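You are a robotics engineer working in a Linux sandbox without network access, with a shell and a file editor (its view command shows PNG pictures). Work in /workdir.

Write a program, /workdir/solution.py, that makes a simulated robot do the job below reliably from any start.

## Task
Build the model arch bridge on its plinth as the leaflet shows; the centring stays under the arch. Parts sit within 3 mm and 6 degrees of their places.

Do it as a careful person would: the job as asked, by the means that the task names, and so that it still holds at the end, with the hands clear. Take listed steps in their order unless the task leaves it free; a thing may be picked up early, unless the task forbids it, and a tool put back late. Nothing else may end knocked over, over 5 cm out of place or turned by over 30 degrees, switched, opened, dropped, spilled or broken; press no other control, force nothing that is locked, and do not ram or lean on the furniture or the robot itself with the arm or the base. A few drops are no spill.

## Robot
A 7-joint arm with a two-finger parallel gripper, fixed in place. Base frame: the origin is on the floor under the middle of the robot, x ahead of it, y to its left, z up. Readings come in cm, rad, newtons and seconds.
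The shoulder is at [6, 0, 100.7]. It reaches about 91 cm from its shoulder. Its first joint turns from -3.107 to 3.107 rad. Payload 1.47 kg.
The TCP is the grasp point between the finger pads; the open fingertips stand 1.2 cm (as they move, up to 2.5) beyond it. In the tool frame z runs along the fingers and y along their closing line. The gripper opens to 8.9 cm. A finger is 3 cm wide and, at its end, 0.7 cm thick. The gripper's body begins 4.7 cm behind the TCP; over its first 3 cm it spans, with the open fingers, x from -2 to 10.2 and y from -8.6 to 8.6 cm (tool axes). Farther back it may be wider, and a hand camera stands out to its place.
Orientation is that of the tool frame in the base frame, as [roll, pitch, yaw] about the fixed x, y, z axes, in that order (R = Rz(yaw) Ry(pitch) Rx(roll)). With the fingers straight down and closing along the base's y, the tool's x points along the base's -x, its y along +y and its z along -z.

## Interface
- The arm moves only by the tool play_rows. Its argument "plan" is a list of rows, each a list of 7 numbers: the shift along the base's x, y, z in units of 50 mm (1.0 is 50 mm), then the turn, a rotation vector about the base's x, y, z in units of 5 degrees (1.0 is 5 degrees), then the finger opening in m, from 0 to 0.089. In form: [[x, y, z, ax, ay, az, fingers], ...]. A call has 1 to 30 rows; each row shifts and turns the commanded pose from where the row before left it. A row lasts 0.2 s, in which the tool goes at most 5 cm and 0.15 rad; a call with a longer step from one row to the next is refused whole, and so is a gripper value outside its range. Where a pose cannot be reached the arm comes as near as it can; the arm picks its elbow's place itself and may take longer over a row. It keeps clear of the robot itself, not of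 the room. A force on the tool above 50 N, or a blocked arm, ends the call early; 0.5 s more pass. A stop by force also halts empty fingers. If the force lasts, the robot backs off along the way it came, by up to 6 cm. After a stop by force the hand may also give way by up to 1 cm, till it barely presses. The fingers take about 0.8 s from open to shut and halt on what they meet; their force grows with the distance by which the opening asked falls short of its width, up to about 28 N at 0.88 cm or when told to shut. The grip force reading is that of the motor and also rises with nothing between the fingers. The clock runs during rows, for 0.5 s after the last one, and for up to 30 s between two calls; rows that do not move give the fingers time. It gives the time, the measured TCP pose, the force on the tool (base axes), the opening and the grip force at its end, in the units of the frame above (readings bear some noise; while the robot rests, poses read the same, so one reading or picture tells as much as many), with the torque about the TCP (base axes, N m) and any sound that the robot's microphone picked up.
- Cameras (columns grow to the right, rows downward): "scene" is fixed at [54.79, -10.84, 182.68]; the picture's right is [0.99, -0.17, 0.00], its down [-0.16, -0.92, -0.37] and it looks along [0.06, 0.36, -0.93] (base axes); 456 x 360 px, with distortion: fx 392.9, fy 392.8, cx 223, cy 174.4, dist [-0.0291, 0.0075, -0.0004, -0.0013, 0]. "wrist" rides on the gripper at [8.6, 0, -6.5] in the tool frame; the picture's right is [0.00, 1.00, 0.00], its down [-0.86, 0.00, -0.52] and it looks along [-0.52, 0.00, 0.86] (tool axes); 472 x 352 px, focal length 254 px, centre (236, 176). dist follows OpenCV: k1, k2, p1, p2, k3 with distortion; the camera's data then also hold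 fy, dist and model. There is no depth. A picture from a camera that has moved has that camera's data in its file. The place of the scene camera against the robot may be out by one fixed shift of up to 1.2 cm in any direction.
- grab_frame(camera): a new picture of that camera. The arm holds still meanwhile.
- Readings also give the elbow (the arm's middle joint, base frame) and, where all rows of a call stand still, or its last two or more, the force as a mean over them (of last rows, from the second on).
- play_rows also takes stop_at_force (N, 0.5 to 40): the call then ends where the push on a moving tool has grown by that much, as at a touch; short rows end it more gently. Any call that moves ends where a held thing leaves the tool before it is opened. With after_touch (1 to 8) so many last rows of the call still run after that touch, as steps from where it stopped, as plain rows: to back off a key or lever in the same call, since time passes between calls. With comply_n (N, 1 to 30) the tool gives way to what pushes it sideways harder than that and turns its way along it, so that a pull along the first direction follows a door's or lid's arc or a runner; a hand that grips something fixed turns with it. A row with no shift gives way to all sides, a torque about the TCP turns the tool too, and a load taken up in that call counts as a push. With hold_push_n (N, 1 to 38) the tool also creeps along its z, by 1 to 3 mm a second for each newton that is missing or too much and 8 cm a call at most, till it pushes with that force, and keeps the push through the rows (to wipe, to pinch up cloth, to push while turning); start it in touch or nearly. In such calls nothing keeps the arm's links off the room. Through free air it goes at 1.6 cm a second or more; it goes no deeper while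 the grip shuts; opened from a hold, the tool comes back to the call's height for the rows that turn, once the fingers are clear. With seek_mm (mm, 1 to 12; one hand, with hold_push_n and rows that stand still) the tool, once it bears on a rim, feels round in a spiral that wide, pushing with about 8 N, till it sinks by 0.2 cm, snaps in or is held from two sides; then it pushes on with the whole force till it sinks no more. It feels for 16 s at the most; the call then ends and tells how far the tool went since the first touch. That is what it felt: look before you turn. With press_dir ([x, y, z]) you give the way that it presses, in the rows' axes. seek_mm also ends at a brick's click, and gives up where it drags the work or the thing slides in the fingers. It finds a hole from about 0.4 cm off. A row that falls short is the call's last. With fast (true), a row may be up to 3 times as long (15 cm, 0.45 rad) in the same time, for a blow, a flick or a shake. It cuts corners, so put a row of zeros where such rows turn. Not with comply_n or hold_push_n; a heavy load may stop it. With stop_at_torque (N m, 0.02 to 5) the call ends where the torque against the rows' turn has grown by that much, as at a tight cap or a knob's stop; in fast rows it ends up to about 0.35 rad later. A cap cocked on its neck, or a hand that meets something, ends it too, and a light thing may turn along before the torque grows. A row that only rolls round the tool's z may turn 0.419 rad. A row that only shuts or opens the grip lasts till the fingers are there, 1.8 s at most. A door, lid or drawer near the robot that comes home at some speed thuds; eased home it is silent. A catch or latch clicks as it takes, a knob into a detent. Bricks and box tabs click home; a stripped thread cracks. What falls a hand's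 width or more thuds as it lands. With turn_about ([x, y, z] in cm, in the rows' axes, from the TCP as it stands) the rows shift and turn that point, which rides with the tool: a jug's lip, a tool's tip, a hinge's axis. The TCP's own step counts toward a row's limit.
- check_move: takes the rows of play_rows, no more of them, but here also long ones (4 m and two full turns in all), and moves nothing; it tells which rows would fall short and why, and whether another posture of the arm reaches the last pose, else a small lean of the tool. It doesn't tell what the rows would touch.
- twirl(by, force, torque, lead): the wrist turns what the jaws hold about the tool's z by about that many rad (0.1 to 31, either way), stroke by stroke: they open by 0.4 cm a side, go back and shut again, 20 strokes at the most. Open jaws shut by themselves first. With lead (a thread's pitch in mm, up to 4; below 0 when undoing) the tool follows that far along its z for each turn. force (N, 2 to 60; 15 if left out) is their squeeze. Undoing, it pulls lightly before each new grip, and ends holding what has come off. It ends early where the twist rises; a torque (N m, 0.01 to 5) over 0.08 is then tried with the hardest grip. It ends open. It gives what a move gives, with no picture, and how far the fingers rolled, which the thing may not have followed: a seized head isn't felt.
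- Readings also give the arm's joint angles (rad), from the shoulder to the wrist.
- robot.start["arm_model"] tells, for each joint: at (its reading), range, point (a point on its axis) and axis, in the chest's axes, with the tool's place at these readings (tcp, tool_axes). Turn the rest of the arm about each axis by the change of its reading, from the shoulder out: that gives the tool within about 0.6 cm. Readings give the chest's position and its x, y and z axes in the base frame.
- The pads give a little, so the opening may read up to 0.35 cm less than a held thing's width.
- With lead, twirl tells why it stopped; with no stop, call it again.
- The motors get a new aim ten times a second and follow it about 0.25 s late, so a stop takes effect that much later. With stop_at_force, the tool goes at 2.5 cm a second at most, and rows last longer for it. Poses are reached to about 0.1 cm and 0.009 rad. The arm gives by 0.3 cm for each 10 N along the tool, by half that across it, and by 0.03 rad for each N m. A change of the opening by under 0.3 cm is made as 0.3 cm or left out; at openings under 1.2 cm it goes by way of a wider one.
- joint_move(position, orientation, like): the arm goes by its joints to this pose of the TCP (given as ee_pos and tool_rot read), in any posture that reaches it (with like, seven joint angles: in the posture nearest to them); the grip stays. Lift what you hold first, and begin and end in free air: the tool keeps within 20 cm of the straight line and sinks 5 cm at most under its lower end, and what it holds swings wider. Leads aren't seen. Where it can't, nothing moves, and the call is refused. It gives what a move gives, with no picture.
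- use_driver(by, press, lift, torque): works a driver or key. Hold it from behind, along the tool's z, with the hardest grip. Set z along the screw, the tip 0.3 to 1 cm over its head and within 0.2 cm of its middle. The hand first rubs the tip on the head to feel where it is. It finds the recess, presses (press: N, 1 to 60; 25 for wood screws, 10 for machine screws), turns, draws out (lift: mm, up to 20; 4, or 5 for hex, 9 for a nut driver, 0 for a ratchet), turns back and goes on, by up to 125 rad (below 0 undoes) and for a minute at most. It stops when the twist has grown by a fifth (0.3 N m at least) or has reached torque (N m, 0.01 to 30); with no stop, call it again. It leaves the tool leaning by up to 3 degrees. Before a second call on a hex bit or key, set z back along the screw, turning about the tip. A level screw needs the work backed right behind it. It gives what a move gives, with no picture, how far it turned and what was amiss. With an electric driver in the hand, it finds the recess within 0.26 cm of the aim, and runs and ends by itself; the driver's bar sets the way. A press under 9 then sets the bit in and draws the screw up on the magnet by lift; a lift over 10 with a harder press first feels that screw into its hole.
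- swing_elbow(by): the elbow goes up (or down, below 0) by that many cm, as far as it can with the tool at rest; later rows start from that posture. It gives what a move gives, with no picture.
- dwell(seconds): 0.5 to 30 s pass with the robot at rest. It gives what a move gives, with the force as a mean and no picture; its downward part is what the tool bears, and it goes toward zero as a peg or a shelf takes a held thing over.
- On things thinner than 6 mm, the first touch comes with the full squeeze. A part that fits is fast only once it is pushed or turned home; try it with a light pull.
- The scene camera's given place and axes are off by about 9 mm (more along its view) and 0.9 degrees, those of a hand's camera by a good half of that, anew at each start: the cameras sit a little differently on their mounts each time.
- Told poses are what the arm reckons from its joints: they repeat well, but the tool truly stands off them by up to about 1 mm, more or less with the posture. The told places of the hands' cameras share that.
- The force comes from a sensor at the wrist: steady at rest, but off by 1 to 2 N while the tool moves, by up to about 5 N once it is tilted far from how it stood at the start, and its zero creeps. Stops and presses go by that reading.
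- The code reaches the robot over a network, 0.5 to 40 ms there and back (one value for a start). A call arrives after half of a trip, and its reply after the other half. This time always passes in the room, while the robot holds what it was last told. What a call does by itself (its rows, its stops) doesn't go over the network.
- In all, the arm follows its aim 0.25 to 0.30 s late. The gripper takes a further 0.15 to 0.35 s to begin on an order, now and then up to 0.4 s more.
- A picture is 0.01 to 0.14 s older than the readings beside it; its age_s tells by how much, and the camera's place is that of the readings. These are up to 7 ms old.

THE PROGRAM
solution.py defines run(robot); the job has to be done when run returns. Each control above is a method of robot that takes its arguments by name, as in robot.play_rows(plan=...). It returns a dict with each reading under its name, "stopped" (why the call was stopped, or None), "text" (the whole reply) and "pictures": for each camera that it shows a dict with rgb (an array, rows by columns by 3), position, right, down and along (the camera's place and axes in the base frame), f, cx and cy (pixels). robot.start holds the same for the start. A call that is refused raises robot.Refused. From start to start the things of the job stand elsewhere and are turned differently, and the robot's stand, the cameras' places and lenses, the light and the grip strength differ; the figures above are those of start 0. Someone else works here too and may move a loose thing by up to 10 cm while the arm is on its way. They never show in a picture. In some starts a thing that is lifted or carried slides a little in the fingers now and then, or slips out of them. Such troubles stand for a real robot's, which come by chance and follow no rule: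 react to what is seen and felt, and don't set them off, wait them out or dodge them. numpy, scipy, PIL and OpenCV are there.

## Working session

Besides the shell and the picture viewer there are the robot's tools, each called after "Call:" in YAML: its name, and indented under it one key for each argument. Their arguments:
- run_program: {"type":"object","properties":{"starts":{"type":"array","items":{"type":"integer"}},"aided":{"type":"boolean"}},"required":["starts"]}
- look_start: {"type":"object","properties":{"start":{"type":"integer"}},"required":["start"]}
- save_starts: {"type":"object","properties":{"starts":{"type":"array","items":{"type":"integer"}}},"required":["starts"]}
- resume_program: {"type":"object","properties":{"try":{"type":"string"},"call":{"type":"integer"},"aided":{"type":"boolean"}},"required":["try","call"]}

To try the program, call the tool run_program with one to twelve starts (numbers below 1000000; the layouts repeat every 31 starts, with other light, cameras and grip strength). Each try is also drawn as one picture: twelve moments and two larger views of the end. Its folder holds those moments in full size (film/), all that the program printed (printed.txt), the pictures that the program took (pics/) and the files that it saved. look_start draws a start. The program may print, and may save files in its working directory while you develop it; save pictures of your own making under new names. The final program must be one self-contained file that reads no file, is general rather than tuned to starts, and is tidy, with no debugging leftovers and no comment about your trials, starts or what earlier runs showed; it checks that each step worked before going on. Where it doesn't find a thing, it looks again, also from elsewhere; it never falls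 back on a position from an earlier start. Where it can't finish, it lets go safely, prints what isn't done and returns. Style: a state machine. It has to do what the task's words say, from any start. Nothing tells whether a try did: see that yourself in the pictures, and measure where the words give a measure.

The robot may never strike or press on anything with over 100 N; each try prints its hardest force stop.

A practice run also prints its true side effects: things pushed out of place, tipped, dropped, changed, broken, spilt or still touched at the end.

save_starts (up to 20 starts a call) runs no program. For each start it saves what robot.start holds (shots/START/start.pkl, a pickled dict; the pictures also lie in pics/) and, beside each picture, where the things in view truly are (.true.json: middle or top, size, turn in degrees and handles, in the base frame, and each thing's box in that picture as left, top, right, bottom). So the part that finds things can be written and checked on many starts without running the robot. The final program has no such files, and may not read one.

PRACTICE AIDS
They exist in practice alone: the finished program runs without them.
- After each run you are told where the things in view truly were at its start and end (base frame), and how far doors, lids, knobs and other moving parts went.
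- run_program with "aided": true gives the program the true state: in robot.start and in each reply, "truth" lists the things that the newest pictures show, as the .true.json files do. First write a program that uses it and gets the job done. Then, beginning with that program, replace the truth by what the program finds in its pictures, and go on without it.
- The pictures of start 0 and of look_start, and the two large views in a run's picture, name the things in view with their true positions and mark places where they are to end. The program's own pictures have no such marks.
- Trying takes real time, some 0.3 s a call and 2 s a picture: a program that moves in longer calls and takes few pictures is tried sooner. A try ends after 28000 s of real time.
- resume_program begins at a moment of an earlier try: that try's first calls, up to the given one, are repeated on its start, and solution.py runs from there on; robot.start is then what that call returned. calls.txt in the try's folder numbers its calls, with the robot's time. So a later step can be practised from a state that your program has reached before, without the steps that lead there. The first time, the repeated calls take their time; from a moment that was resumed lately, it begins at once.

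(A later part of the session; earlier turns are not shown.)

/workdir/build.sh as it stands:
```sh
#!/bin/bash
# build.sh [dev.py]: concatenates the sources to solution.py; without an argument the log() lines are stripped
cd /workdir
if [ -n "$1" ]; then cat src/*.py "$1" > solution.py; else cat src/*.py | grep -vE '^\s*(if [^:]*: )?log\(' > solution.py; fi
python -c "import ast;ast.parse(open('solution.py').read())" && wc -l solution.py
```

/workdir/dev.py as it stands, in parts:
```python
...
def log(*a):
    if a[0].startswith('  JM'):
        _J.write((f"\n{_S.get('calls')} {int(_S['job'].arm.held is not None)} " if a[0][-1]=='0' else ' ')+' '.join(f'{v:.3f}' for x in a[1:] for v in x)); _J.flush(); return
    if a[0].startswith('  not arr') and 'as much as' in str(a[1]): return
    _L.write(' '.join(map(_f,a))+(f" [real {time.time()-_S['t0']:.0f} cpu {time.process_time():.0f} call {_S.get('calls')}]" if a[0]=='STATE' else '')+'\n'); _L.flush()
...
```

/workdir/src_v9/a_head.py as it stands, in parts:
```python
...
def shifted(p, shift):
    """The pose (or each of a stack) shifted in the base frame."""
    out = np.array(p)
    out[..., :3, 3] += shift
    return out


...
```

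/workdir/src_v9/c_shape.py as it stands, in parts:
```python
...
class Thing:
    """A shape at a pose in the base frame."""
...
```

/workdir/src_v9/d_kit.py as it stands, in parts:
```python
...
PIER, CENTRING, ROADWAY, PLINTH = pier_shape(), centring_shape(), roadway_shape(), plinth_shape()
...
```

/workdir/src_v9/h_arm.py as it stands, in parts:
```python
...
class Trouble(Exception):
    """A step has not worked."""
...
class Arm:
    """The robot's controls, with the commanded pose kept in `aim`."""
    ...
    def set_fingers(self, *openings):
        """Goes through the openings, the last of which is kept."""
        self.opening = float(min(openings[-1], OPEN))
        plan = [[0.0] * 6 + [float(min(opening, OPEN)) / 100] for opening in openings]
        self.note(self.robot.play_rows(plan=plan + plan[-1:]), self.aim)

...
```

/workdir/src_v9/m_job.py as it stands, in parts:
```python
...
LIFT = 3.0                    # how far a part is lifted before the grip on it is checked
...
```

```bash
cd /workdir && cat > exp8.py <<'EOF'

# ---- experiment: emulated slides at the lift, and one drop of the roadway in mid-carry
import random
_E=dict(takes=0,strides=0,k=random.SystemRandom().choice([1,2,2,3,3,4]),dropped=False)
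_slide,_stride=Arm.slide,Arm.stride
def _sl(arm,goal,speed=8.0,touch=None):
    if arm.held and speed==3 and touch is None and abs(goal[2,3]-arm.aim[2,3]-LIFT)<1e-6:
        _E['takes']+=1
        if _E['takes'] in(2,6):
            o=arm.opening; arm.set_fingers(arm.width+0.6); _slide(arm,shifted(arm.aim,(2.2 if _E['takes']==2 else 1.3)*Z),3); arm.set_fingers(o); log('EMULATED SLIDE')
    return _slide(arm,goal,speed,touch)
def _st(arm,angles,halvings=2):
    _stride(arm,angles,halvings)
    if arm.held and arm.held.shape is ROADWAY and not _E['dropped']:
        _E['strides']+=1
        if _E['strides']==_E['k']:
            _E['dropped']=True; log('EMULATED DROP',_E['k'],Thing(ROADWAY,arm.aim@arm.held.at))
            o=arm.opening; arm.set_fingers(arm.width+1); arm.set_fingers(o); raise Trouble('emulated drop')
Arm.slide,Arm.stride=_sl,_st
EOF
cat dev.py exp8.py > exp8b.py && ./build.sh exp8b.py
```

```text
2178 solution.py
```

Call:
run_program:
  starts: [600050,600051,600053,600054,600056,600057]
  aided: true

```text
start 600050: the program ran to its end; ended at 1056 s after 794 calls; force stops 0; side effects: none; picture: runs/029_start600050/film.png
truly, at the start (base frame, cm): bridge pier middle [45.9, 49.9, 86.8], turned -98.0 degrees; bridge pier middle [79.6, 17.1, 86.8], turned 144.0 degrees; arch centring middle [37.8, 43.5, 84.7], turned -42.0 degrees; arch stone middle [28.3, 40.3, 82.9], turned -51.0 degrees; arch stone middle [36.1, 32.6, 82.9], turned 117.0 degrees; arch stone middle [64.1, 8.1, 82.9], turned 104.0 degrees; arch stone middle [59.4, 3.5, 82.9], turned 48.0 degrees; keystone middle [74.1, 10.2, 83.1], turned 45.0 degrees; roadway middle [48.4, 19.4, 82.4], turned -44.0 degrees; model board middle [55.5, 26.5, 80.7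], turned -45.0 degrees; bridge plinth middle [57.6, 28.6, 82.3], turned -45.0 degrees
truly, at the end (base frame, cm): bridge pier middle [64.8, 21.6, 88.0], turned -45.0 degrees; bridge pier middle [50.6, 35.8, 88.0], turned 135.0 degrees; arch centring middle [57.6, 28.6, 85.9], turned -45.0 degrees; arch stone middle [62.3, 24.1, 87.5], turned -45.0 degrees; arch stone middle [55.2, 31.2, 89.7], turned 135.0 degrees; arch stone middle [60.2, 26.2, 89.6], turned -45.0 degrees; arch stone middle [53.2, 33.3, 87.5], turned 135.0 degrees; keystone middle [57.7, 28.6, 90.6], turned 135.0 degrees; roadway middle [57.7, 28.7, 93.4], turned -45.0 degrees; model board middle [55.5, 26.5, 80.7], turned -45.0 degrees; bridge plinth middle [57.7, 28.7, 82.3], turned -45.0 degrees; bridge leaflet middle [73.4, 44.8, 93.3], turned -46.0 degrees
truly, parts that move: label printer print key slides from 0 (shut) to 3 (open) mm: -0 at the start, -0 to -0 on the way, -0 at the end
The pier has slid in the fingers and is taken anew.
The arch stone has slid in the fingers and is taken anew.
line_up: emulated drop
The bridge stands.

start 600051: the program ran to its end; ended at 2458 s after 2050 calls; force stops 0; side effects: none; picture: runs/029_start600051/film.png
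truly, at the start (base frame, cm): bridge pier middle [33.7, 56.7, 86.8], turned 133.0 degrees; bridge pier middle [77.1, 15.6, 86.8], turned 22.0 degrees; arch centring middle [27.2, 47.0, 84.7], turned -42.0 degrees; arch stone middle [20.1, 42.6, 82.9], turned -137.0 degrees; arch stone middle [25.0, 35.4, 82.9], turned -172.0 degrees; arch stone middle [49.5, 8.5, 82.9], turned -23.0 degrees; arch stone middle [66.5, 6.9, 82.9], turned -120.0 degrees; keystone middle [62.0, 0.4, 83.1], turned -26.0 degrees; roadway middle [37.8, 23.0, 82.4], turned -44.0 degrees; bridge plinth middle [47.0, 32.2, 82.3], turned -45.0 degrees; model board middle [44.9, 30.1, 80.7], turned -45.0 degrees; bridge leaflet middle [62.6, 47.7, 93.3], turned -45.0 degrees
truly, at the end (base frame, cm): bridge pier middle [39.8, 39.2, 88.0], turned 135.0 degrees; bridge pier middle [54.1, 25.1, 88.0], turned -45.0 degrees; arch centring middle [47.0, 32.2, 85.9], turned 135.0 degrees; arch stone middle [44.5, 34.7, 89.6], turned -45.0 degrees; arch stone middle [51.6, 27.6, 87.5], turned 135.0 degrees; arch stone middle [42.5, 36.8, 87.5], turned -45.0 degrees; arch stone middle [49.5, 29.6, 89.7], turned -45.0 degrees; keystone middle [47.0, 32.2, 90.6], turned 135.0 degrees; roadway middle [42.5, 27.4, 83.4], turned -45.0 degrees; model board middle [44.9, 30.1, 80.7], turned -45.0 degrees; bridge plinth middle [47.0, 32.2, 82.3], turned -45.0 degrees; bridge leaflet middle [62.6, 47.7, 93.3], turned -45.0 degrees
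truly, parts that move: label printer print key slides from 0 (shut) to 3 (open) mm: -0 at the start, -0 to -0 on the way, -0 at the end
The pier has slid in the fingers and is taken anew.
take: the arch stone doesn't come up
approach: a part is no longer where it was
line_up: emulated drop
choose: no part can be reached
choose: no part can be reached
choose: no part can be reached
choose: no part can be reached
choose: no part can be reached
Not done: roadway

start 600053: the program ran to its end; ended at 1226 s after 901 calls; force stops 0; side effects: none; picture: runs/029_start600053/film.png
truly, at the start (base frame, cm): bridge pier middle [45.6, 48.4, 86.8], turned 135.0 degrees; bridge pier middle [88.2, 6.9, 86.8], turned 105.0 degrees; arch centring middle [48.9, 41.2, 84.7], turned -131.0 degrees; arch stone middle [32.1, 32.0, 82.9], turned 84.0 degrees; arch stone middle [38.0, 27.4, 82.9], turned 177.0 degrees; arch stone middle [64.3, 3.0, 82.9], turned -62.0 degrees; arch stone middle [72.6, 1.2, 82.9], turned -15.0 degrees; keystone middle [75.2, 9.5, 83.1], turned 148.0 degrees; roadway middle [52.0, 15.9, 82.4], turned -44.0 degrees; model board middle [59.0, 23.0, 80.7], turned -45.0 degrees; bridge plinth middle [61.2, 25.1, 82.3], turned -45.0 degrees
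truly, at the end (base frame, cm): bridge pier middle [68.3, 18.1, 88.0], turned -46.0 degrees; bridge pier middle [54.2, 32.4, 88.0], turned 134.0 degrees; arch centring middle [61.3, 25.3, 85.9], turned -46.0 degrees; arch stone middle [65.9, 20.6, 87.5], turned 134.0 degrees; arch stone middle [58.8, 27.8, 89.7], turned -46.0 degrees; arch stone middle [63.9, 22.9, 89.6], turned -46.0 degrees; arch stone middle [56.8, 29.9, 87.5], turned 134.0 degrees; keystone middle [61.3, 25.2, 90.6], turned 134.0 degrees; roadway middle [61.3, 25.2, 93.4], turned -46.0 degrees; model board middle [59.0, 23.0, 80.7], turned -45.0 degrees; bridge plinth middle [61.3, 25.2, 82.3], turned -46.0 degrees; bridge leaflet middle [76.7, 40.6, 93.3], turned -45.0 degrees
truly, parts that move: label printer print key slides from 0 (shut) to 3 (open) mm: -0 at the start, -0 to -0 on the way, -0 at the end
The pier has slid in the fingers and is taken anew.
The arch stone has slid in the fingers and is taken anew.
line_up: the arm was stopped (the held thing left the tool; the commanded pose is now the measured one)
The bridge stands.

start 600054: the program ran to its end; ended at 2786 s after 2105 calls; force stops 0; side effects: none; picture: runs/029_start600054/film.png
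truly, at the start (base frame, cm): bridge pier middle [44.9, 55.5, 86.8], turned -150.0 degrees; bridge pier middle [84.8, 18.2, 86.8], turned 128.0 degrees; arch centring middle [37.8, 50.6, 84.7], turned -42.0 degrees; arch stone middle [30.3, 49.2, 82.9], turned 133.0 degrees; arch stone middle [33.9, 36.8, 82.9], turned 27.0 degrees; arch stone middle [74.0, 15.4, 82.9], turned -62.0 degrees; arch stone middle [65.0, 6.4, 82.9], turned -61.0 degrees; keystone middle [80.0, 11.5, 83.1], turned 70.0 degrees; roadway middle [48.4, 26.5, 82.4], turned -44.0 degrees; model board middle [55.5, 33.6, 80.7], turned -45.0 degrees; bridge plinth middle [57.6, 35.7, 82.3], turned -45.0 degrees
truly, at the end (base frame, cm): bridge pier middle [64.7, 28.5, 88.0], turned -45.0 degrees; bridge pier middle [50.5, 42.8, 88.0], turned 135.0 degrees; arch centring middle [57.6, 35.7, 85.9], turned 135.0 degrees; arch stone middle [53.0, 40.3, 87.5], turned -45.0 degrees; arch stone middle [60.2, 33.3, 89.6], turned 135.0 degrees; arch stone middle [55.1, 38.3, 89.7], turned 135.0 degrees; arch stone middle [62.1, 31.1, 87.5], turned 135.0 degrees; keystone middle [57.7, 35.8, 90.6], turned 134.0 degrees; roadway middle [41.4, 39.2, 82.4], turned 135.0 degrees; bridge plinth middle [57.6, 35.7, 82.3], turned -45.0 degrees; model board middle [55.5, 33.6, 80.7], turned -45.0 degrees; bridge leaflet middle [73.2, 51.2, 93.3], turned -45.0 degrees; loan card middle [41.0, 76.4, 80.1], turned -135.0 degrees
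truly, parts that move: label printer print key slides from 0 (shut) to 3 (open) mm: -0 at the start, -0 to -0 on the way, -0 at the end
The pier has slid in the fingers and is taken anew.
The arch stone has slid in the fingers and is taken anew.
approach: a part is no longer where it was
line_up: emulated drop
put_aside: the arm was stopped (the held thing left the tool; the commanded pose is now the measured one)
recover: the hand can't be drawn clear
take: the roadway doesn't come up
put_aside: the arm was stopped (the held thing left the tool; the commanded pose is now the measured one)
Not done: roadway

start 600056: the program ran to its end; ended at 1285 s after 971 calls; force stops 0; side effects: none; picture: runs/029_start600056/film.png
truly, at the start (base frame, cm): bridge pier middle [40.9, 52.2, 86.8], turned 164.0 degrees; bridge pier middle [80.3, 12.9, 86.8], turned -145.0 degrees; arch centring middle [34.3, 40.0, 84.7], turned -42.0 degrees; arch stone middle [24.7, 36.8, 82.9], turned -51.0 degrees; arch stone middle [27.9, 29.9, 82.9], turned 156.0 degrees; arch stone middle [75.5, 6.4, 82.9], turned -105.0 degrees; arch stone middle [63.4, -6.7, 82.9], turned -97.0 degrees; keystone middle [65.5, 5.3, 83.1], turned -22.0 degrees; roadway middle [44.9, 15.9, 82.4], turned -44.0 degrees; bridge plinth middle [54.1, 25.1, 82.3], turned -45.0 degrees; model board middle [52.0, 23.0, 80.7], turned -45.0 degrees; bridge leaflet middle [69.6, 40.6, 93.3], turned -45.0 degrees
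truly, at the end (base frame, cm): bridge pier middle [46.9, 32.2, 88.0], turned 135.0 degrees; bridge pier middle [61.1, 18.0, 88.0], turned -45.0 degrees; arch centring middle [54.0, 25.1, 85.9], turned 135.0 degrees; arch stone middle [58.6, 20.5, 87.5], turned -45.0 degrees; arch stone middle [51.5, 27.7, 89.6], turned 135.0 degrees; arch stone middle [56.6, 22.6, 89.7], turned 135.0 degrees; arch stone middle [49.3, 29.8, 87.6], turned -45.0 degrees; keystone middle [54.1, 25.1, 90.6], turned -45.0 degrees; roadway middle [54.0, 25.1, 93.4], turned 135.0 degrees; bridge plinth middle [54.0, 25.1, 82.3], turned -45.0 degrees; model board middle [52.0, 23.0, 80.7], turned -45.0 degrees; bridge leaflet middle [69.6, 40.6, 93.3], turned -45.0 degrees
truly, parts that move: label printer print key slides from 0 (shut) to 3 (open) mm: -0 at the start, -0 to -0 on the way, -0 at the end
The pier has slid in the fingers and is taken anew.
The arch stone has slid in the fingers and is taken anew.
approach: a part is no longer where it was
line_up: emulated drop
approach: a part is no longer where it was
The bridge stands.

start 600057: the program ran to its end; ended at 931 s after 700 calls; force stops 0; side effects: none; picture: runs/029_start600057/film.png
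truly, at the start (base frame, cm): bridge pier middle [35.0, 52.0, 86.8], turned 135.0 degrees; bridge pier middle [78.3, 10.0, 86.8], turned 141.0 degrees; arch centring middle [30.8, 43.5, 84.7], turned -42.0 degrees; arch stone middle [21.2, 40.3, 82.9], turned -51.0 degrees; arch stone middle [25.5, 34.6, 82.9], turned 71.0 degrees; arch stone middle [54.1, 3.9, 82.9], turned 47.0 degrees; arch stone middle [68.6, 2.8, 82.9], turned -38.0 degrees; keystone middle [61.8, 9.5, 83.1], turned 87.0 degrees; roadway middle [41.4, 19.4, 82.4], turned -44.0 degrees; bridge plinth middle [50.6, 28.6, 82.3], turned -45.0 degrees; model board middle [48.4, 26.5, 80.7], turned -45.0 degrees; bridge leaflet middle [66.1, 44.2, 93.3], turned -45.0 degrees; loan card middle [33.9, 69.3, 80.1], turned -135.0 degrees
truly, at the end (base frame, cm): bridge pier middle [43.5, 35.8, 88.0], turned 135.0 degrees; bridge pier middle [57.7, 21.6, 88.0], turned -45.0 degrees; arch centring middle [50.6, 28.7, 85.9], turned 135.0 degrees; arch stone middle [55.2, 24.1, 87.5], turned -45.0 degrees; arch stone middle [46.0, 33.3, 87.5], turned -45.0 degrees; arch stone middle [53.1, 26.2, 89.6], turned -45.0 degrees; arch stone middle [48.1, 31.3, 89.7], turned 135.0 degrees; keystone middle [50.7, 28.7, 90.6], turned 135.0 degrees; roadway middle [50.5, 28.7, 93.4], turned -45.0 degrees; bridge plinth middle [50.6, 28.7, 82.3], turned -45.0 degrees; model board middle [48.4, 26.5, 80.7], turned -45.0 degrees; bridge leaflet middle [66.1, 44.2, 93.3], turned -45.0 degrees
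truly, parts that move: label printer print key slides from 0 (shut) to 3 (open) mm: -0 at the start, -0 to -0 on the way, -0 at the end
The pier has slid in the fingers and is taken anew.
The arch stone has slid in the fingers and is taken anew.
The bridge stands.
```

```bash
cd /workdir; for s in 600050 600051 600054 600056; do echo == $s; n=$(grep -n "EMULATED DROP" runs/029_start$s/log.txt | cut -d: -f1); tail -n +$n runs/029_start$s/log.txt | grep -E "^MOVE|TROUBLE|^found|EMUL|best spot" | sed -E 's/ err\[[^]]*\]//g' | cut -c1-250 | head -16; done
```

```text
== 600050
EMULATED DROP 3 roadway mid[ -0.38 -12.7   12.69] rpy[   0.1    0.2 -161.3]
TROUBLE emulated drop
found roadway mid[ -0.26 -12.31   1.44] rpy[ 5.  -2.3 22.7]
MOVE roadway mid[ -0.26 -12.31   1.44] rpy[ 5.  -2.3 22.7] -> roadway kind 54 open 6.2 | z[ 0.   0.1 -1. ] x[0.9 0.4 0. ] tcp[  3.1 -11.1   3.3] | z[-0.  0. -1.] x[ 1. -0. -0.] tcp[ 3.6  0.  13.7]
== 600051
EMULATED DROP 2 roadway mid[-0.02 -4.62 14.48] rpy[ 0.  -0.1  0.1]
TROUBLE emulated drop
found roadway mid[ 0.19 -6.53  1.86] rpy[26.6 -0.2 -0.2]
TROUBLE no part can be reached
found centring mid[-0.02 -0.02  4.52] rpy[ 2.2 -1.2 -0.8]
TROUBLE no part can be reached
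found centring mid[-0.02 -0.01  4.51] rpy[ 2.1 -1.1 -0.8]
TROUBLE no part can be reached
TROUBLE no part can be reached
found centring mid[-0.03  0.01  4.49] rpy[ 2.1 -0.8 -0.6]
TROUBLE no part can be reached
== 600054
EMULATED DROP 3 roadway mid[-0.05 -4.57 14.48] rpy[ 0.   0.  -0.3]
TROUBLE emulated drop
found roadway mid[-0.33 -9.77  0.95] rpy[-179.4    0.1  179.6]
best spot 47.785 40.000 48 72
best spot 47.785 40.000 48 524
MOVE roadway mid[-0.33 -9.77  0.95] rpy[-179.4    0.1  179.6] -> roadway mid[ -2.   -11.     0.95] rpy[180.   0.  -0.] kind 36 open 5.4 | z[ 0.   -0.01 -1.  ] x[ 1. -0.  0.] tcp[-0.3 -9.8  2.7] | z[-0.  0. -1.] x[-1.  0.  0.] tcp[ -2.  -11.    2.7]
best spot 45.926 40.000 48 72
best spot 45.926 40.000 48 524
MOVE roadway mid[ -1.79 -10.98   0.94] rpy[179.8   0.   -0.3] -> roadway mid[ -2.   -11.     0.95] rpy[180.   0. 180.] kind 0 open 6.2 | z[-0. -0. -1.] x[ 1. -0. -0.] tcp[ -1.8 -11.    2.7] | z[ 0.  0. -1.] x[-1.  0. -0.] tcp[ -2.  -11.    2.7]
best spot 45.992 40.000 48 72
best spot 45.992 40.000 48 524
MOVE roadway mid[ -1.8  -11.     0.95] rpy[-179.5   -0.   179.7] -> roadway mid[ -6.   -11.     0.95] rpy[180.   0. 180.] kind 0 open 6.2 | z[-0.   -0.01 -1.  ] x[-1.  0.  0.] tcp[ -1.8 -11.    2.7] | z[ 0.  0. -1.] x[-1.  0. -0.] tcp[ -6.  -11.    2
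best spot 45.913 40.000 48 72
best spot 45.913 40.000 48 524
MOVE roadway mid[ -5.98 -10.99   0.96] rpy[-179.5   -0.   179.7] -> roadway mid[ -6.   -11.     0.95] rpy[180.   0.  -0.] kind 36 open 6.2 | z[-0.   -0.01 -1.  ] x[ 1. -0. -0.] tcp[ -6.  -11.    2.7] | z[-0.  0. -1.] x[-1.  0.  0.] tcp[ -6.  -11.    
best spot 46.071 40.000 48 72
== 600056
EMULATED DROP 4 roadway mid[  0.44 -13.33  17.32] rpy[ -1.1   2.  -58.9]
TROUBLE emulated drop
found roadway mid[  0.42 -14.48   1.24] rpy[  6.    5.  -39.8]
MOVE keystone mid[-0.14  0.1   9.04] rpy[0.5 1.9 0.8] -> keystone kind 19 open 6.2 | z[-0.21  0.   -0.98] x[-1.  -0.   0.2] tcp[ 0.3  0.1 11.3] | z[ 0.17 -0.   -0.98] x[ 1.  -0.   0.2] tcp[-0.4 -0.  11.5]
MOVE roadway mid[  0.32 -14.57   1.32] rpy[  5.3   5.1 -39.8] -> roadway kind 17 open 6.2 | z[ 0.12  0.01 -0.99] x[-0.8  0.6 -0.1] tcp[ -2.7 -12.3   3.3] | z[-0.17  0.   -0.98] x[ 1.  -0.  -0.2] tcp[ 3.9 -0.1 13.6]
TROUBLE a part is no longer where it was
found roadway mid[  0.39 -14.51   1.3 ] rpy[  5.7   5.1 -39.8]
MOVE roadway mid[  0.39 -14.51   1.3 ] rpy[  5.7   5.1 -39.8] -> roadway kind 53 open 6.2 | z[ 0.13  0.02 -0.99] x[ 0.8 -0.7  0.1] tcp[  3.9 -17.7   2.8] | z[-0.17  0.   -0.98] x[-1.   0.   0.2] tcp[-4.5 -0.  13.9]
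```

```bash
cd /workdir && ls && cat build.sh && wc -l src/* && cat exp8.py
```

```text
build.sh
data
dev.py
ed.py
ends021.txt
exp1.py
exp2.py
exp3.py
exp4.py
exp5.py
exp6.py
exp7.py
exp7b.py
exp7c.py
exp8.py
exp8b.py
f1.txt
f2.txt
fing.py
geo.py
judge.py
lay
lib.py
mk_exp6.py
mklay.py
mont.py
pics
pics.py
rec.py
runs
shots
show.py
show2.py
solution.py
solution_v6.py
src
src_v1
src_v2
src_v3
src_v4
src_v5
src_v6
src_v7
src_v8
src_v9
start0
summ.sh
surv.py
t_acc.py
t_askew.py
t_board.py
t_built.py
t_col.py
t_drop.py
t_e.py
t_fake.py
t_far.py
t_far2.py
t_find.py
t_held.py
t_held2.py
t_held3.py
t_jm.py
t_kin.py
t_leaf.py
t_lean.py
t_lost.py
t_lost2.py
t_plan.py
t_r.py
t_ref.py
t_ref2.py
t_route.py
t_route2.py
t_rw.py
t_slid.py
t_slides.py
t_slips.py
t_state.py
t_steps.py
t_trav.py
t_unused.py
t_x.py
v
#!/bin/bash
# build.sh [dev.py]: concatenates the sources to solution.py; without an argument the log() lines are stripped
cd /workdir
if [ -n "$1" ]; then cat src/*.py "$1" > solution.py; else cat src/*.py | grep -vE '^\s*(if [^:]*: )?log\(' > solution.py; fi
python -c "import ast;ast.parse(open('solution.py').read())" && wc -l solution.py
    88 src/a_head.py
    98 src/b_kin.py
   132 src/c_shape.py
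   129 src/d_kit.py
   213 src/e_see.py
    60 src/f_find.py
   153 src/f_parts.py
    49 src/g_room.py
   264 src/h_arm.py
   116 src/i_grips.py
   224 src/j_bench.py
   212 src/k_plan.py
   344 src/m_job.py
  2082 total

# ---- experiment: emulated slides at the lift, and one drop of the roadway in mid-carry
import random
_E=dict(takes=0,strides=0,k=random.SystemRandom().choice([1,2,2,3,3,4]),dropped=False)
_slide,_stride=Arm.slide,Arm.stride
def _sl(arm,goal,speed=8.0,touch=None):
    if arm.held and speed==3 and touch is None and abs(goal[2,3]-arm.aim[2,3]-LIFT)<1e-6:
        _E['takes']+=1
        if _E['takes'] in(2,6):
            o=arm.opening; arm.set_fingers(arm.width+0.6); _slide(arm,shifted(arm.aim,(2.2 if _E['takes']==2 else 1.3)*Z),3); arm.set_fingers(o); log('EMULATED SLIDE')
    return _slide(arm,goal,speed,touch)
def _st(arm,angles,halvings=2):
    _stride(arm,angles,halvings)
    if arm.held and arm.held.shape is ROADWAY and not _E['dropped']:
        _E['strides']+=1
        if _E['strides']==_E['k']:
            _E['dropped']=True; log('EMULATED DROP',_E['k'],Thing(ROADWAY,arm.aim@arm.held.at))
            o=arm.opening; arm.set_fingers(arm.width+1); arm.set_fingers(o); raise Trouble('emulated drop')
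Arm.slide,Arm.stride=_sl,_st
```

```bash
cd /workdir && cat src/a_head.py src/h_arm.py
```

```text
"""Builds the model arch bridge on its plinth.

Lengths are in cm and angles in rad; a pose is a 4 x 4 matrix.  The "site" frame lies on the board under
the middle of the plinth as first found, with x along the bridge, y towards the leaflet and z up.
"""
import functools
import itertools

import cv2
import numpy as np
from scipy.linalg import block_diag
from scipy.optimize import linear_sum_assignment
from scipy.sparse.csgraph import dijkstra
from scipy.spatial import ConvexHull
from scipy.spatial.transform import Rotation

DEG = np.pi / 180
X, Y, Z = np.eye(3)


# ---------------------------------------------------------------- poses

def turn(vector):
    """Rotation matrix of a rotation vector (or of a stack of them)."""
    return Rotation.from_rotvec(vector).as_matrix()


def turn_vector(matrix):
    return Rotation.from_matrix(matrix).as_rotvec()


def pose(place=(0, 0, 0), rotation=np.eye(3)):
    out = np.eye(4)
    out[:3, :3], out[:3, 3] = rotation, place
    return out


def inverse(p):
    return pose(-p[:3, :3].T @ p[:3, 3], p[:3, :3].T)


def apply(p, points):
    return np.asarray(points) @ p[:3, :3].T + p[:3, 3]


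def shifted(p, shift):
    """The pose (or each of a stack) shifted in the base frame."""
    out = np.array(p)
    out[..., :3, 3] += shift
    return out


def nudged(p, step):
    """The pose shifted by step[:3] and turned about its own origin by step[3:]."""
    return pose(p[:3, 3] + step[:3], turn(step[3:]) @ p[:3, :3])


def difference(a, b):
    """The step that nudges pose a to pose b."""
    return np.r_[b[:3, 3] - a[:3, 3], turn_vector(b[:3, :3] @ a[:3, :3].T)]


def norm(v):
    return np.sqrt(np.sum(np.square(v), axis=-1))


def unit(v):
    return v / np.maximum(norm(v), 1e-12)[..., None]


def wrapped(angle):
    return (angle + np.pi) % (2 * np.pi) - np.pi


def within(value, bounds):
    return (value > bounds[0]) & (value < bounds[1])


def poses(places, rotations):
    """A stack of poses."""
    out = np.tile(np.eye(4), (len(rotations), 1, 1))
    out[:, :3, :3], out[:, :3, 3] = rotations, places
    return out


def hand_turn(yaw, tilt=0.0):
    """Tool axes with the camera on the side `yaw`; a positive tilt swings the fingers towards that side."""
    return turn(Z * yaw) @ turn(-Y * tilt) @ np.diag([1.0, -1.0, -1.0])


# ---------------------------------------------------------------- moving the arm

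SQUEEZE = 1.3                 # the fingers are told to shut this much further than a part is wide
BERTH = 1.5                   # the gap that is kept to things on the way, where there is room
STRIDE = 0.3                  # the most that a joint turns in one move


class Trouble(Exception):
    """A step has not worked."""


class NoWay(Trouble):
    """The arm can't get somewhere."""


class Arm:
    """The robot's controls, with the commanded pose kept in `aim`."""

    def __init__(self, robot):
        self.robot, self.kinematics, self.mount = robot, Kinematics(robot.start), Mount()
        self.reading, self.opening = robot.start, OPEN
        self.aim = self.measured
        self.held = self.last_picture = None

    @property
    def measured(self):
        return pose(self.reading["ee_pos"], Rotation.from_euler("xyz", self.reading["tool_rot"]).as_matrix())

    @property
    def joints(self):
        return np.array(self.reading["joint angles"], float)

    @property
    def width(self):
        return self.reading["grip_width"]

    @property
    def gripping(self):
        return self.width > self.opening + SQUEEZE / 3

    @property
    def force(self):
        return np.array(self.reading["ft_force"], float)

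    @property
    def moment(self):
        return np.array(self.reading["moment"], float)

    def note(self, reply, aim):
        """Takes in a reply; true if the move has come to its aim."""
        self.reading = reply
        miss = difference(self.measured, aim)
        arrived = not reply["stopped"] and norm(miss[:3]) < 0.35 and norm(miss[3:]) < 0.03
        self.aim = aim if arrived else self.measured
        if not arrived: log("  not arrived", reply["stopped"], miss)
        return arrived

    def slide(self, goal, speed=8.0, touch=None):
        """Goes straight to the pose at that many cm a second, or till the push has grown by `touch` N."""
        step = difference(self.aim, goal)
        count = int(min(max(norm(step[:3]) / (0.2 * speed), norm(step[3:]) / 0.1), 29)) + 1
        row = [float(v) for v in np.r_[step[:3] / 5, step[3:] / (5 * DEG)] / count] + [self.opening / 100]
        guard = {} if touch is None else {"stop_at_force": touch}
        return self.note(self.robot.play_rows(plan=[row] * count, **guard), goal)

    def set_fingers(self, *openings):
        """Goes through the openings, the last of which is kept."""
        self.opening = float(min(openings[-1], OPEN))
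        plan = [[0.0] * 6 + [float(min(opening, OPEN)) / 100] for opening in openings]
        self.note(self.robot.play_rows(plan=plan + plan[-1:]), self.aim)

    def rest(self):
        self.note(self.robot.dwell(seconds=0.5), self.aim)

    def check_hold(self):
        if not self.gripping:
            raise Trouble(f"the {self.held.shape.name} has slipped out")

    def picture(self):
        self.rest()
        self.last_picture = self.robot.grab_frame(camera="wrist")["pictures"]["wrist"]
        view = View(self.last_picture, self.width, self.mount)
        log("picture", view)
        return view

    def room(self, postures, thing):
        """For each posture, the room between the thing and the arm with what it holds."""
        tools, solids = self.kinematics.forward(postures)[0], hand_solids(self.width, self.held)
        if thing.shape is BRINK:
            return thing.distance(tools[:, :3] @ np.r_[self.held.middle, 1])
        return np.minimum(clearance(tools, solids, [thing]), arm_clearance(self.kinematics, postures, [thing]))

    def path_is_free(self, first, last, obstacles, wanted):
        """Whether the path by the joints keeps that far from all things, or near its ends as far as they do."""
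        part = np.linspace(0, 1, int(np.abs(last - first).max() / 0.025) + 4)
        postures = first + part[:, None] * (last - first)
        tools = self.kinematics.forward(postures)[0]
        places = tools[:, :3, 3]
        line = unit(places[-1] - places[0])
        nearest = places[0] + np.clip((places - places[0]) @ line, 0, norm(places[-1] - places[0]))[:, None] * line
        if norm(places - nearest).max() > 16 or places[:, 2].min() < places[[0, -1], 2].min() - 3.5:
            return False
        gone = np.r_[0, np.cumsum(norm(np.diff(places, axis=0)) + 10 * norm(np.diff(tools[:, :3, 0], axis=0)))]
        growth = 0.15 * np.maximum(np.array([gone, gone[-1] - gone]) - 3, 0) - 0.1
        rooms = (self.room(postures, thing) for thing in obstacles)
        return all(np.all(room >= np.minimum(np.min(room[[0, -1], None] + growth, axis=0), wanted)) for room in rooms)

    def stops(self, last, obstacles, wanted):
        """The present posture, the last one, and free ones in between: higher up, and nearer to the robot."""
        postures, ends = [self.joints, last], self.kinematics.forward([self.joints, last])[0][:, :3, 3]
        for part in np.linspace(0, 1, 7):
            near, place = self.joints + part * (last - self.joints), ends[0] + part * (ends[1] - ends[0])
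            places = [place + rise * Z + inwards * (self.kinematics.shoulder - place) * (X + Y)
                      for rise in (0, 3, 6, 10, 14, 19, 25, 32) for inwards in (0, 0.1, 0.2, 0.32)]
            tools = poses(places, [self.kinematics.forward(near)[0][0, :3, :3]] * len(places))
            angles, strains = self.kinematics.best(tools, near, 2.0)
            postures += list(angles[strains < np.inf])
        postures = np.array(postures)
        for thing in obstacles:
            room, apart = self.room(postures, thing), norm(postures[:, None] - postures[:2])
            postures = postures[room >= np.minimum(np.min(room[:2] + apart, axis=1) - 0.1, wanted)]
        return postures

    def route(self, last, obstacles, wanted):
        """The postures that lead on a free way to the last one, or None; each leg is only checked once it is needed."""
        if self.path_is_free(self.joints, last, obstacles, wanted):
            return [last]
        stops = self.stops(last, obstacles, wanted)
        places = self.kinematics.forward(stops)[0][:, :3, 3]
        lengths = (norm(stops[:, None] - stops) + norm(places[:, None] - places) / 20) ** 2 + 0.3

        @functools.lru_cache(maxsize=None)
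        def free(a, b):
            return self.path_is_free(stops[a], stops[b], obstacles, wanted)

        for _ in range(80):
            before, way = dijkstra(lengths, indices=0, return_predecessors=True)[1], [1]
            while way[0] > 0:
                way.insert(0, before[way[0]])
            if way[0] < 0:
                break
            blocked = [leg for leg in zip(way, way[1:]) if not free(*leg)]
            if not blocked:
                short = [0]
                while short[-1] != 1:
                    short.append(next(stop for stop in way[::-1] if free(short[-1], stop)))
                return list(stops[short[1:]])
            lengths[tuple(np.transpose(blocked))] = np.inf
        return None

    def withdraw(self, obstacles, height):
        """Rises straight by the freest way till the hand and what it holds are above that height."""
        solids = hand_solids(self.width, self.held)
        rise = height - min(apply(self.aim, solid.corners)[:, 2].min() for solid, _ in solids)
        if rise < 0.3:
            return
        inwards, back = unit((self.kinematics.shoulder - self.aim[:3, 3]) * [1, 1, 0]), -self.aim[:3, 2]
        ways = np.array([Z + a * back + b * inwards for b in (0, 0.3, 0.8) for a in (0, 1, 4)])
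        shifts = rise * ways / ways[:, 2:]
        ends = poses(self.aim[:3, 3] + shifts, np.tile(self.aim[:3, :3], (len(shifts), 1, 1)))
        room = np.array([np.sum(clearance([shifted(self.aim, part * shift) for part in np.linspace(0.1, 1, 10)],
                                          solids, obstacles, 0.5)) for shift in shifts])
        cost = self.kinematics.best(ends)[1] / 20 + norm(shifts) / (20 * rise) - room
        if cost.min() == np.inf or not self.slide(ends[np.argmin(cost)], speed=2.5, touch=8):
            raise Trouble("the hand can't be drawn clear")

    def travel(self, goal, obstacles, like=None, shunned=()):
        """Goes by the joints to the pose, ending in a posture like the one given.

        The way leads round the obstacles and, if it can, round the shunned things, of which the first matters most.
        """
        near, pull = (self.joints, 0.08) if like is None else (like, 3.0)
        postures, strain = self.kinematics.best(goal, near, pull)
        if strain[0] == np.inf:
            raise NoWay("a pose is out of reach")
        wishes = [(shunned, BERTH), (shunned, 0.7)] + [(shunned[:1], 0.7)] * (len(shunned) > 1) + [((), 0.5)]
        for things, wanted in wishes:
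            route = self.route(postures[0], [*obstacles, *things], wanted)
            log("  route", len(route or []), len(things), wanted)
            if route:
                for angles in route:
                    self.swing(angles)
                return
        raise NoWay("no free way for the arm")

    def carry(self, goal, obstacles, like):
        """Takes the held part up, across and down to the pose.

        It goes over the desk, and so high that, should it slip, it falls clear of the fingers and isn't dragged along.
        """
        solids, corners = hand_solids(self.width, self.held), apply(self.held.at, self.held.shape.corners)
        tips = [(x, 0, fingertip(self.width)) for x in (-1.5, 1.5)]
        depth = max(apply(tool, corners)[:, 2].max() - apply(tool, tips)[:, 2].min() for tool in (self.aim, goal))
        floors = [Thing(thing.shape, shifted(thing.at, (min(depth, 5.0) - BERTH) * Z))
                  for thing in obstacles if thing.shape in (DESK_TOP, BOARD, PLINTH)]
        brink = [Thing(BRINK, thing.at) for thing in obstacles if thing.shape is BOARD]

        def over(tool):
            tools = np.array([shifted(tool, rise * Z) for rise in np.arange(0, 6.1, 0.5)])
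            room = clearance(tools, solids, obstacles)
            free = (room > min(room[0], BERTH) - 0.1) & (self.kinematics.best(tools)[1] < np.inf)
            return tools[np.argmin(np.r_[free[1:], False] & (clearance(tools, solids, floors) < BERTH))]

        first, last = over(self.aim), over(goal)
        log("  carry", depth, first[2, 3] - self.aim[2, 3], last[2, 3] - goal[2, 3])
        if first[2, 3] > self.aim[2, 3]:
            self.slide(first, speed=4)
            self.check_hold()
        self.travel(last, obstacles, like, brink + floors)
        if last[2, 3] > goal[2, 3] and not self.slide(goal, speed=2.5, touch=6):
            raise Trouble(f"the {self.held.shape.name} can't be let down")

    def swing(self, angles):
        """Goes along the straight path by the joints in short strides, as over long ones the arm may stray from it."""
        for stop in np.linspace(self.joints, angles, int(np.abs(angles - self.joints).max() / STRIDE) + 2)[1:]:
            self.stride(stop)

    def stride(self, angles, halvings=2):
        """One move by the joints; where it is refused, the same path is gone in halves."""
        stop = self.kinematics.forward(angles)[0][0]
        log("  JM0", self.joints, angles)
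        try:
            reply = self.robot.joint_move(
                position=[float(v) for v in stop[:3, 3]], like=[float(v) for v in angles],
                orientation=[float(v) for v in Rotation.from_matrix(stop[:3, :3]).as_euler("xyz")])
        except self.robot.Refused as refusal:
            log("  refused", halvings, self.joints, angles)
            if not halvings:
                raise NoWay(f"the arm refused a move ({refusal})")
            self.stride((self.joints + angles) / 2, halvings - 1)
            return self.stride(angles, halvings - 1)
        if not self.note(reply, stop) and reply["stopped"]:
            raise Trouble(f"the arm was stopped ({reply['stopped']})")
        log("  JM1", self.joints - angles)
        if np.abs(self.joints - angles).max() > 3 * STRIDE:
            raise NoWay("the arm has taken another posture")

    def look(self, target, distance, yaw, tilt, obstacles):
        """A picture of the target from the free viewpoint that comes nearest to the wish."""
        wishes = np.array([(a, b, c, d) for a in np.arange(-180, 180, 20) * DEG for b in np.arange(-45, 46, 15) * DEG
                           for c in (-0.35, 0, 0.35) for d in (1, 1.2, 1.5) if -35 * DEG < tilt + b < 65 * DEG])
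        axes = about_z(yaw + wishes[:, 0]) @ about_y(-tilt - wishes[:, 1]) @ hand_turn(0)
        rays = np.einsum("nij,nj->ni", axes @ CAMERA[:3, :3], unit(np.outer(wishes[:, 2], X) - 0.1 * Y + Z))
        eyes = target - distance * wishes[:, 3:] * rays
        tools = poses(eyes - axes @ CAMERA[:3, 3], axes)
        postures, strain = self.kinematics.best(tools, self.joints)
        wish = hand_turn(yaw, tilt) @ CAMERA[:3, :3] @ unit(Z - 0.1 * Y)
        cost = (3 * norm(rays - wish) + 0.4 * np.abs(wishes[:, 0]) + np.abs(wishes[:, 2]) + 2 * wishes[:, 3]
                + 0.5 * strain + 0.05 * np.abs(postures - self.joints).max(1))
        cost[clearance(tools, hand_solids(self.width, self.held), obstacles) < 2.5] = np.inf
        cost[arm_clearance(self.kinematics, postures, obstacles) < 2.5] = np.inf
        for thing in obstacles:
            if thing.distance(target) > 1:
                cost += 2 * thing.hides(target, eyes)
        for k in np.argsort(cost)[:6]:
            if cost[k] < np.inf:
                try:
                    self.travel(tools[k], obstacles)
                    return self.picture()
                except NoWay:
                    continue
        raise NoWay("no viewpoint can be reached")
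```

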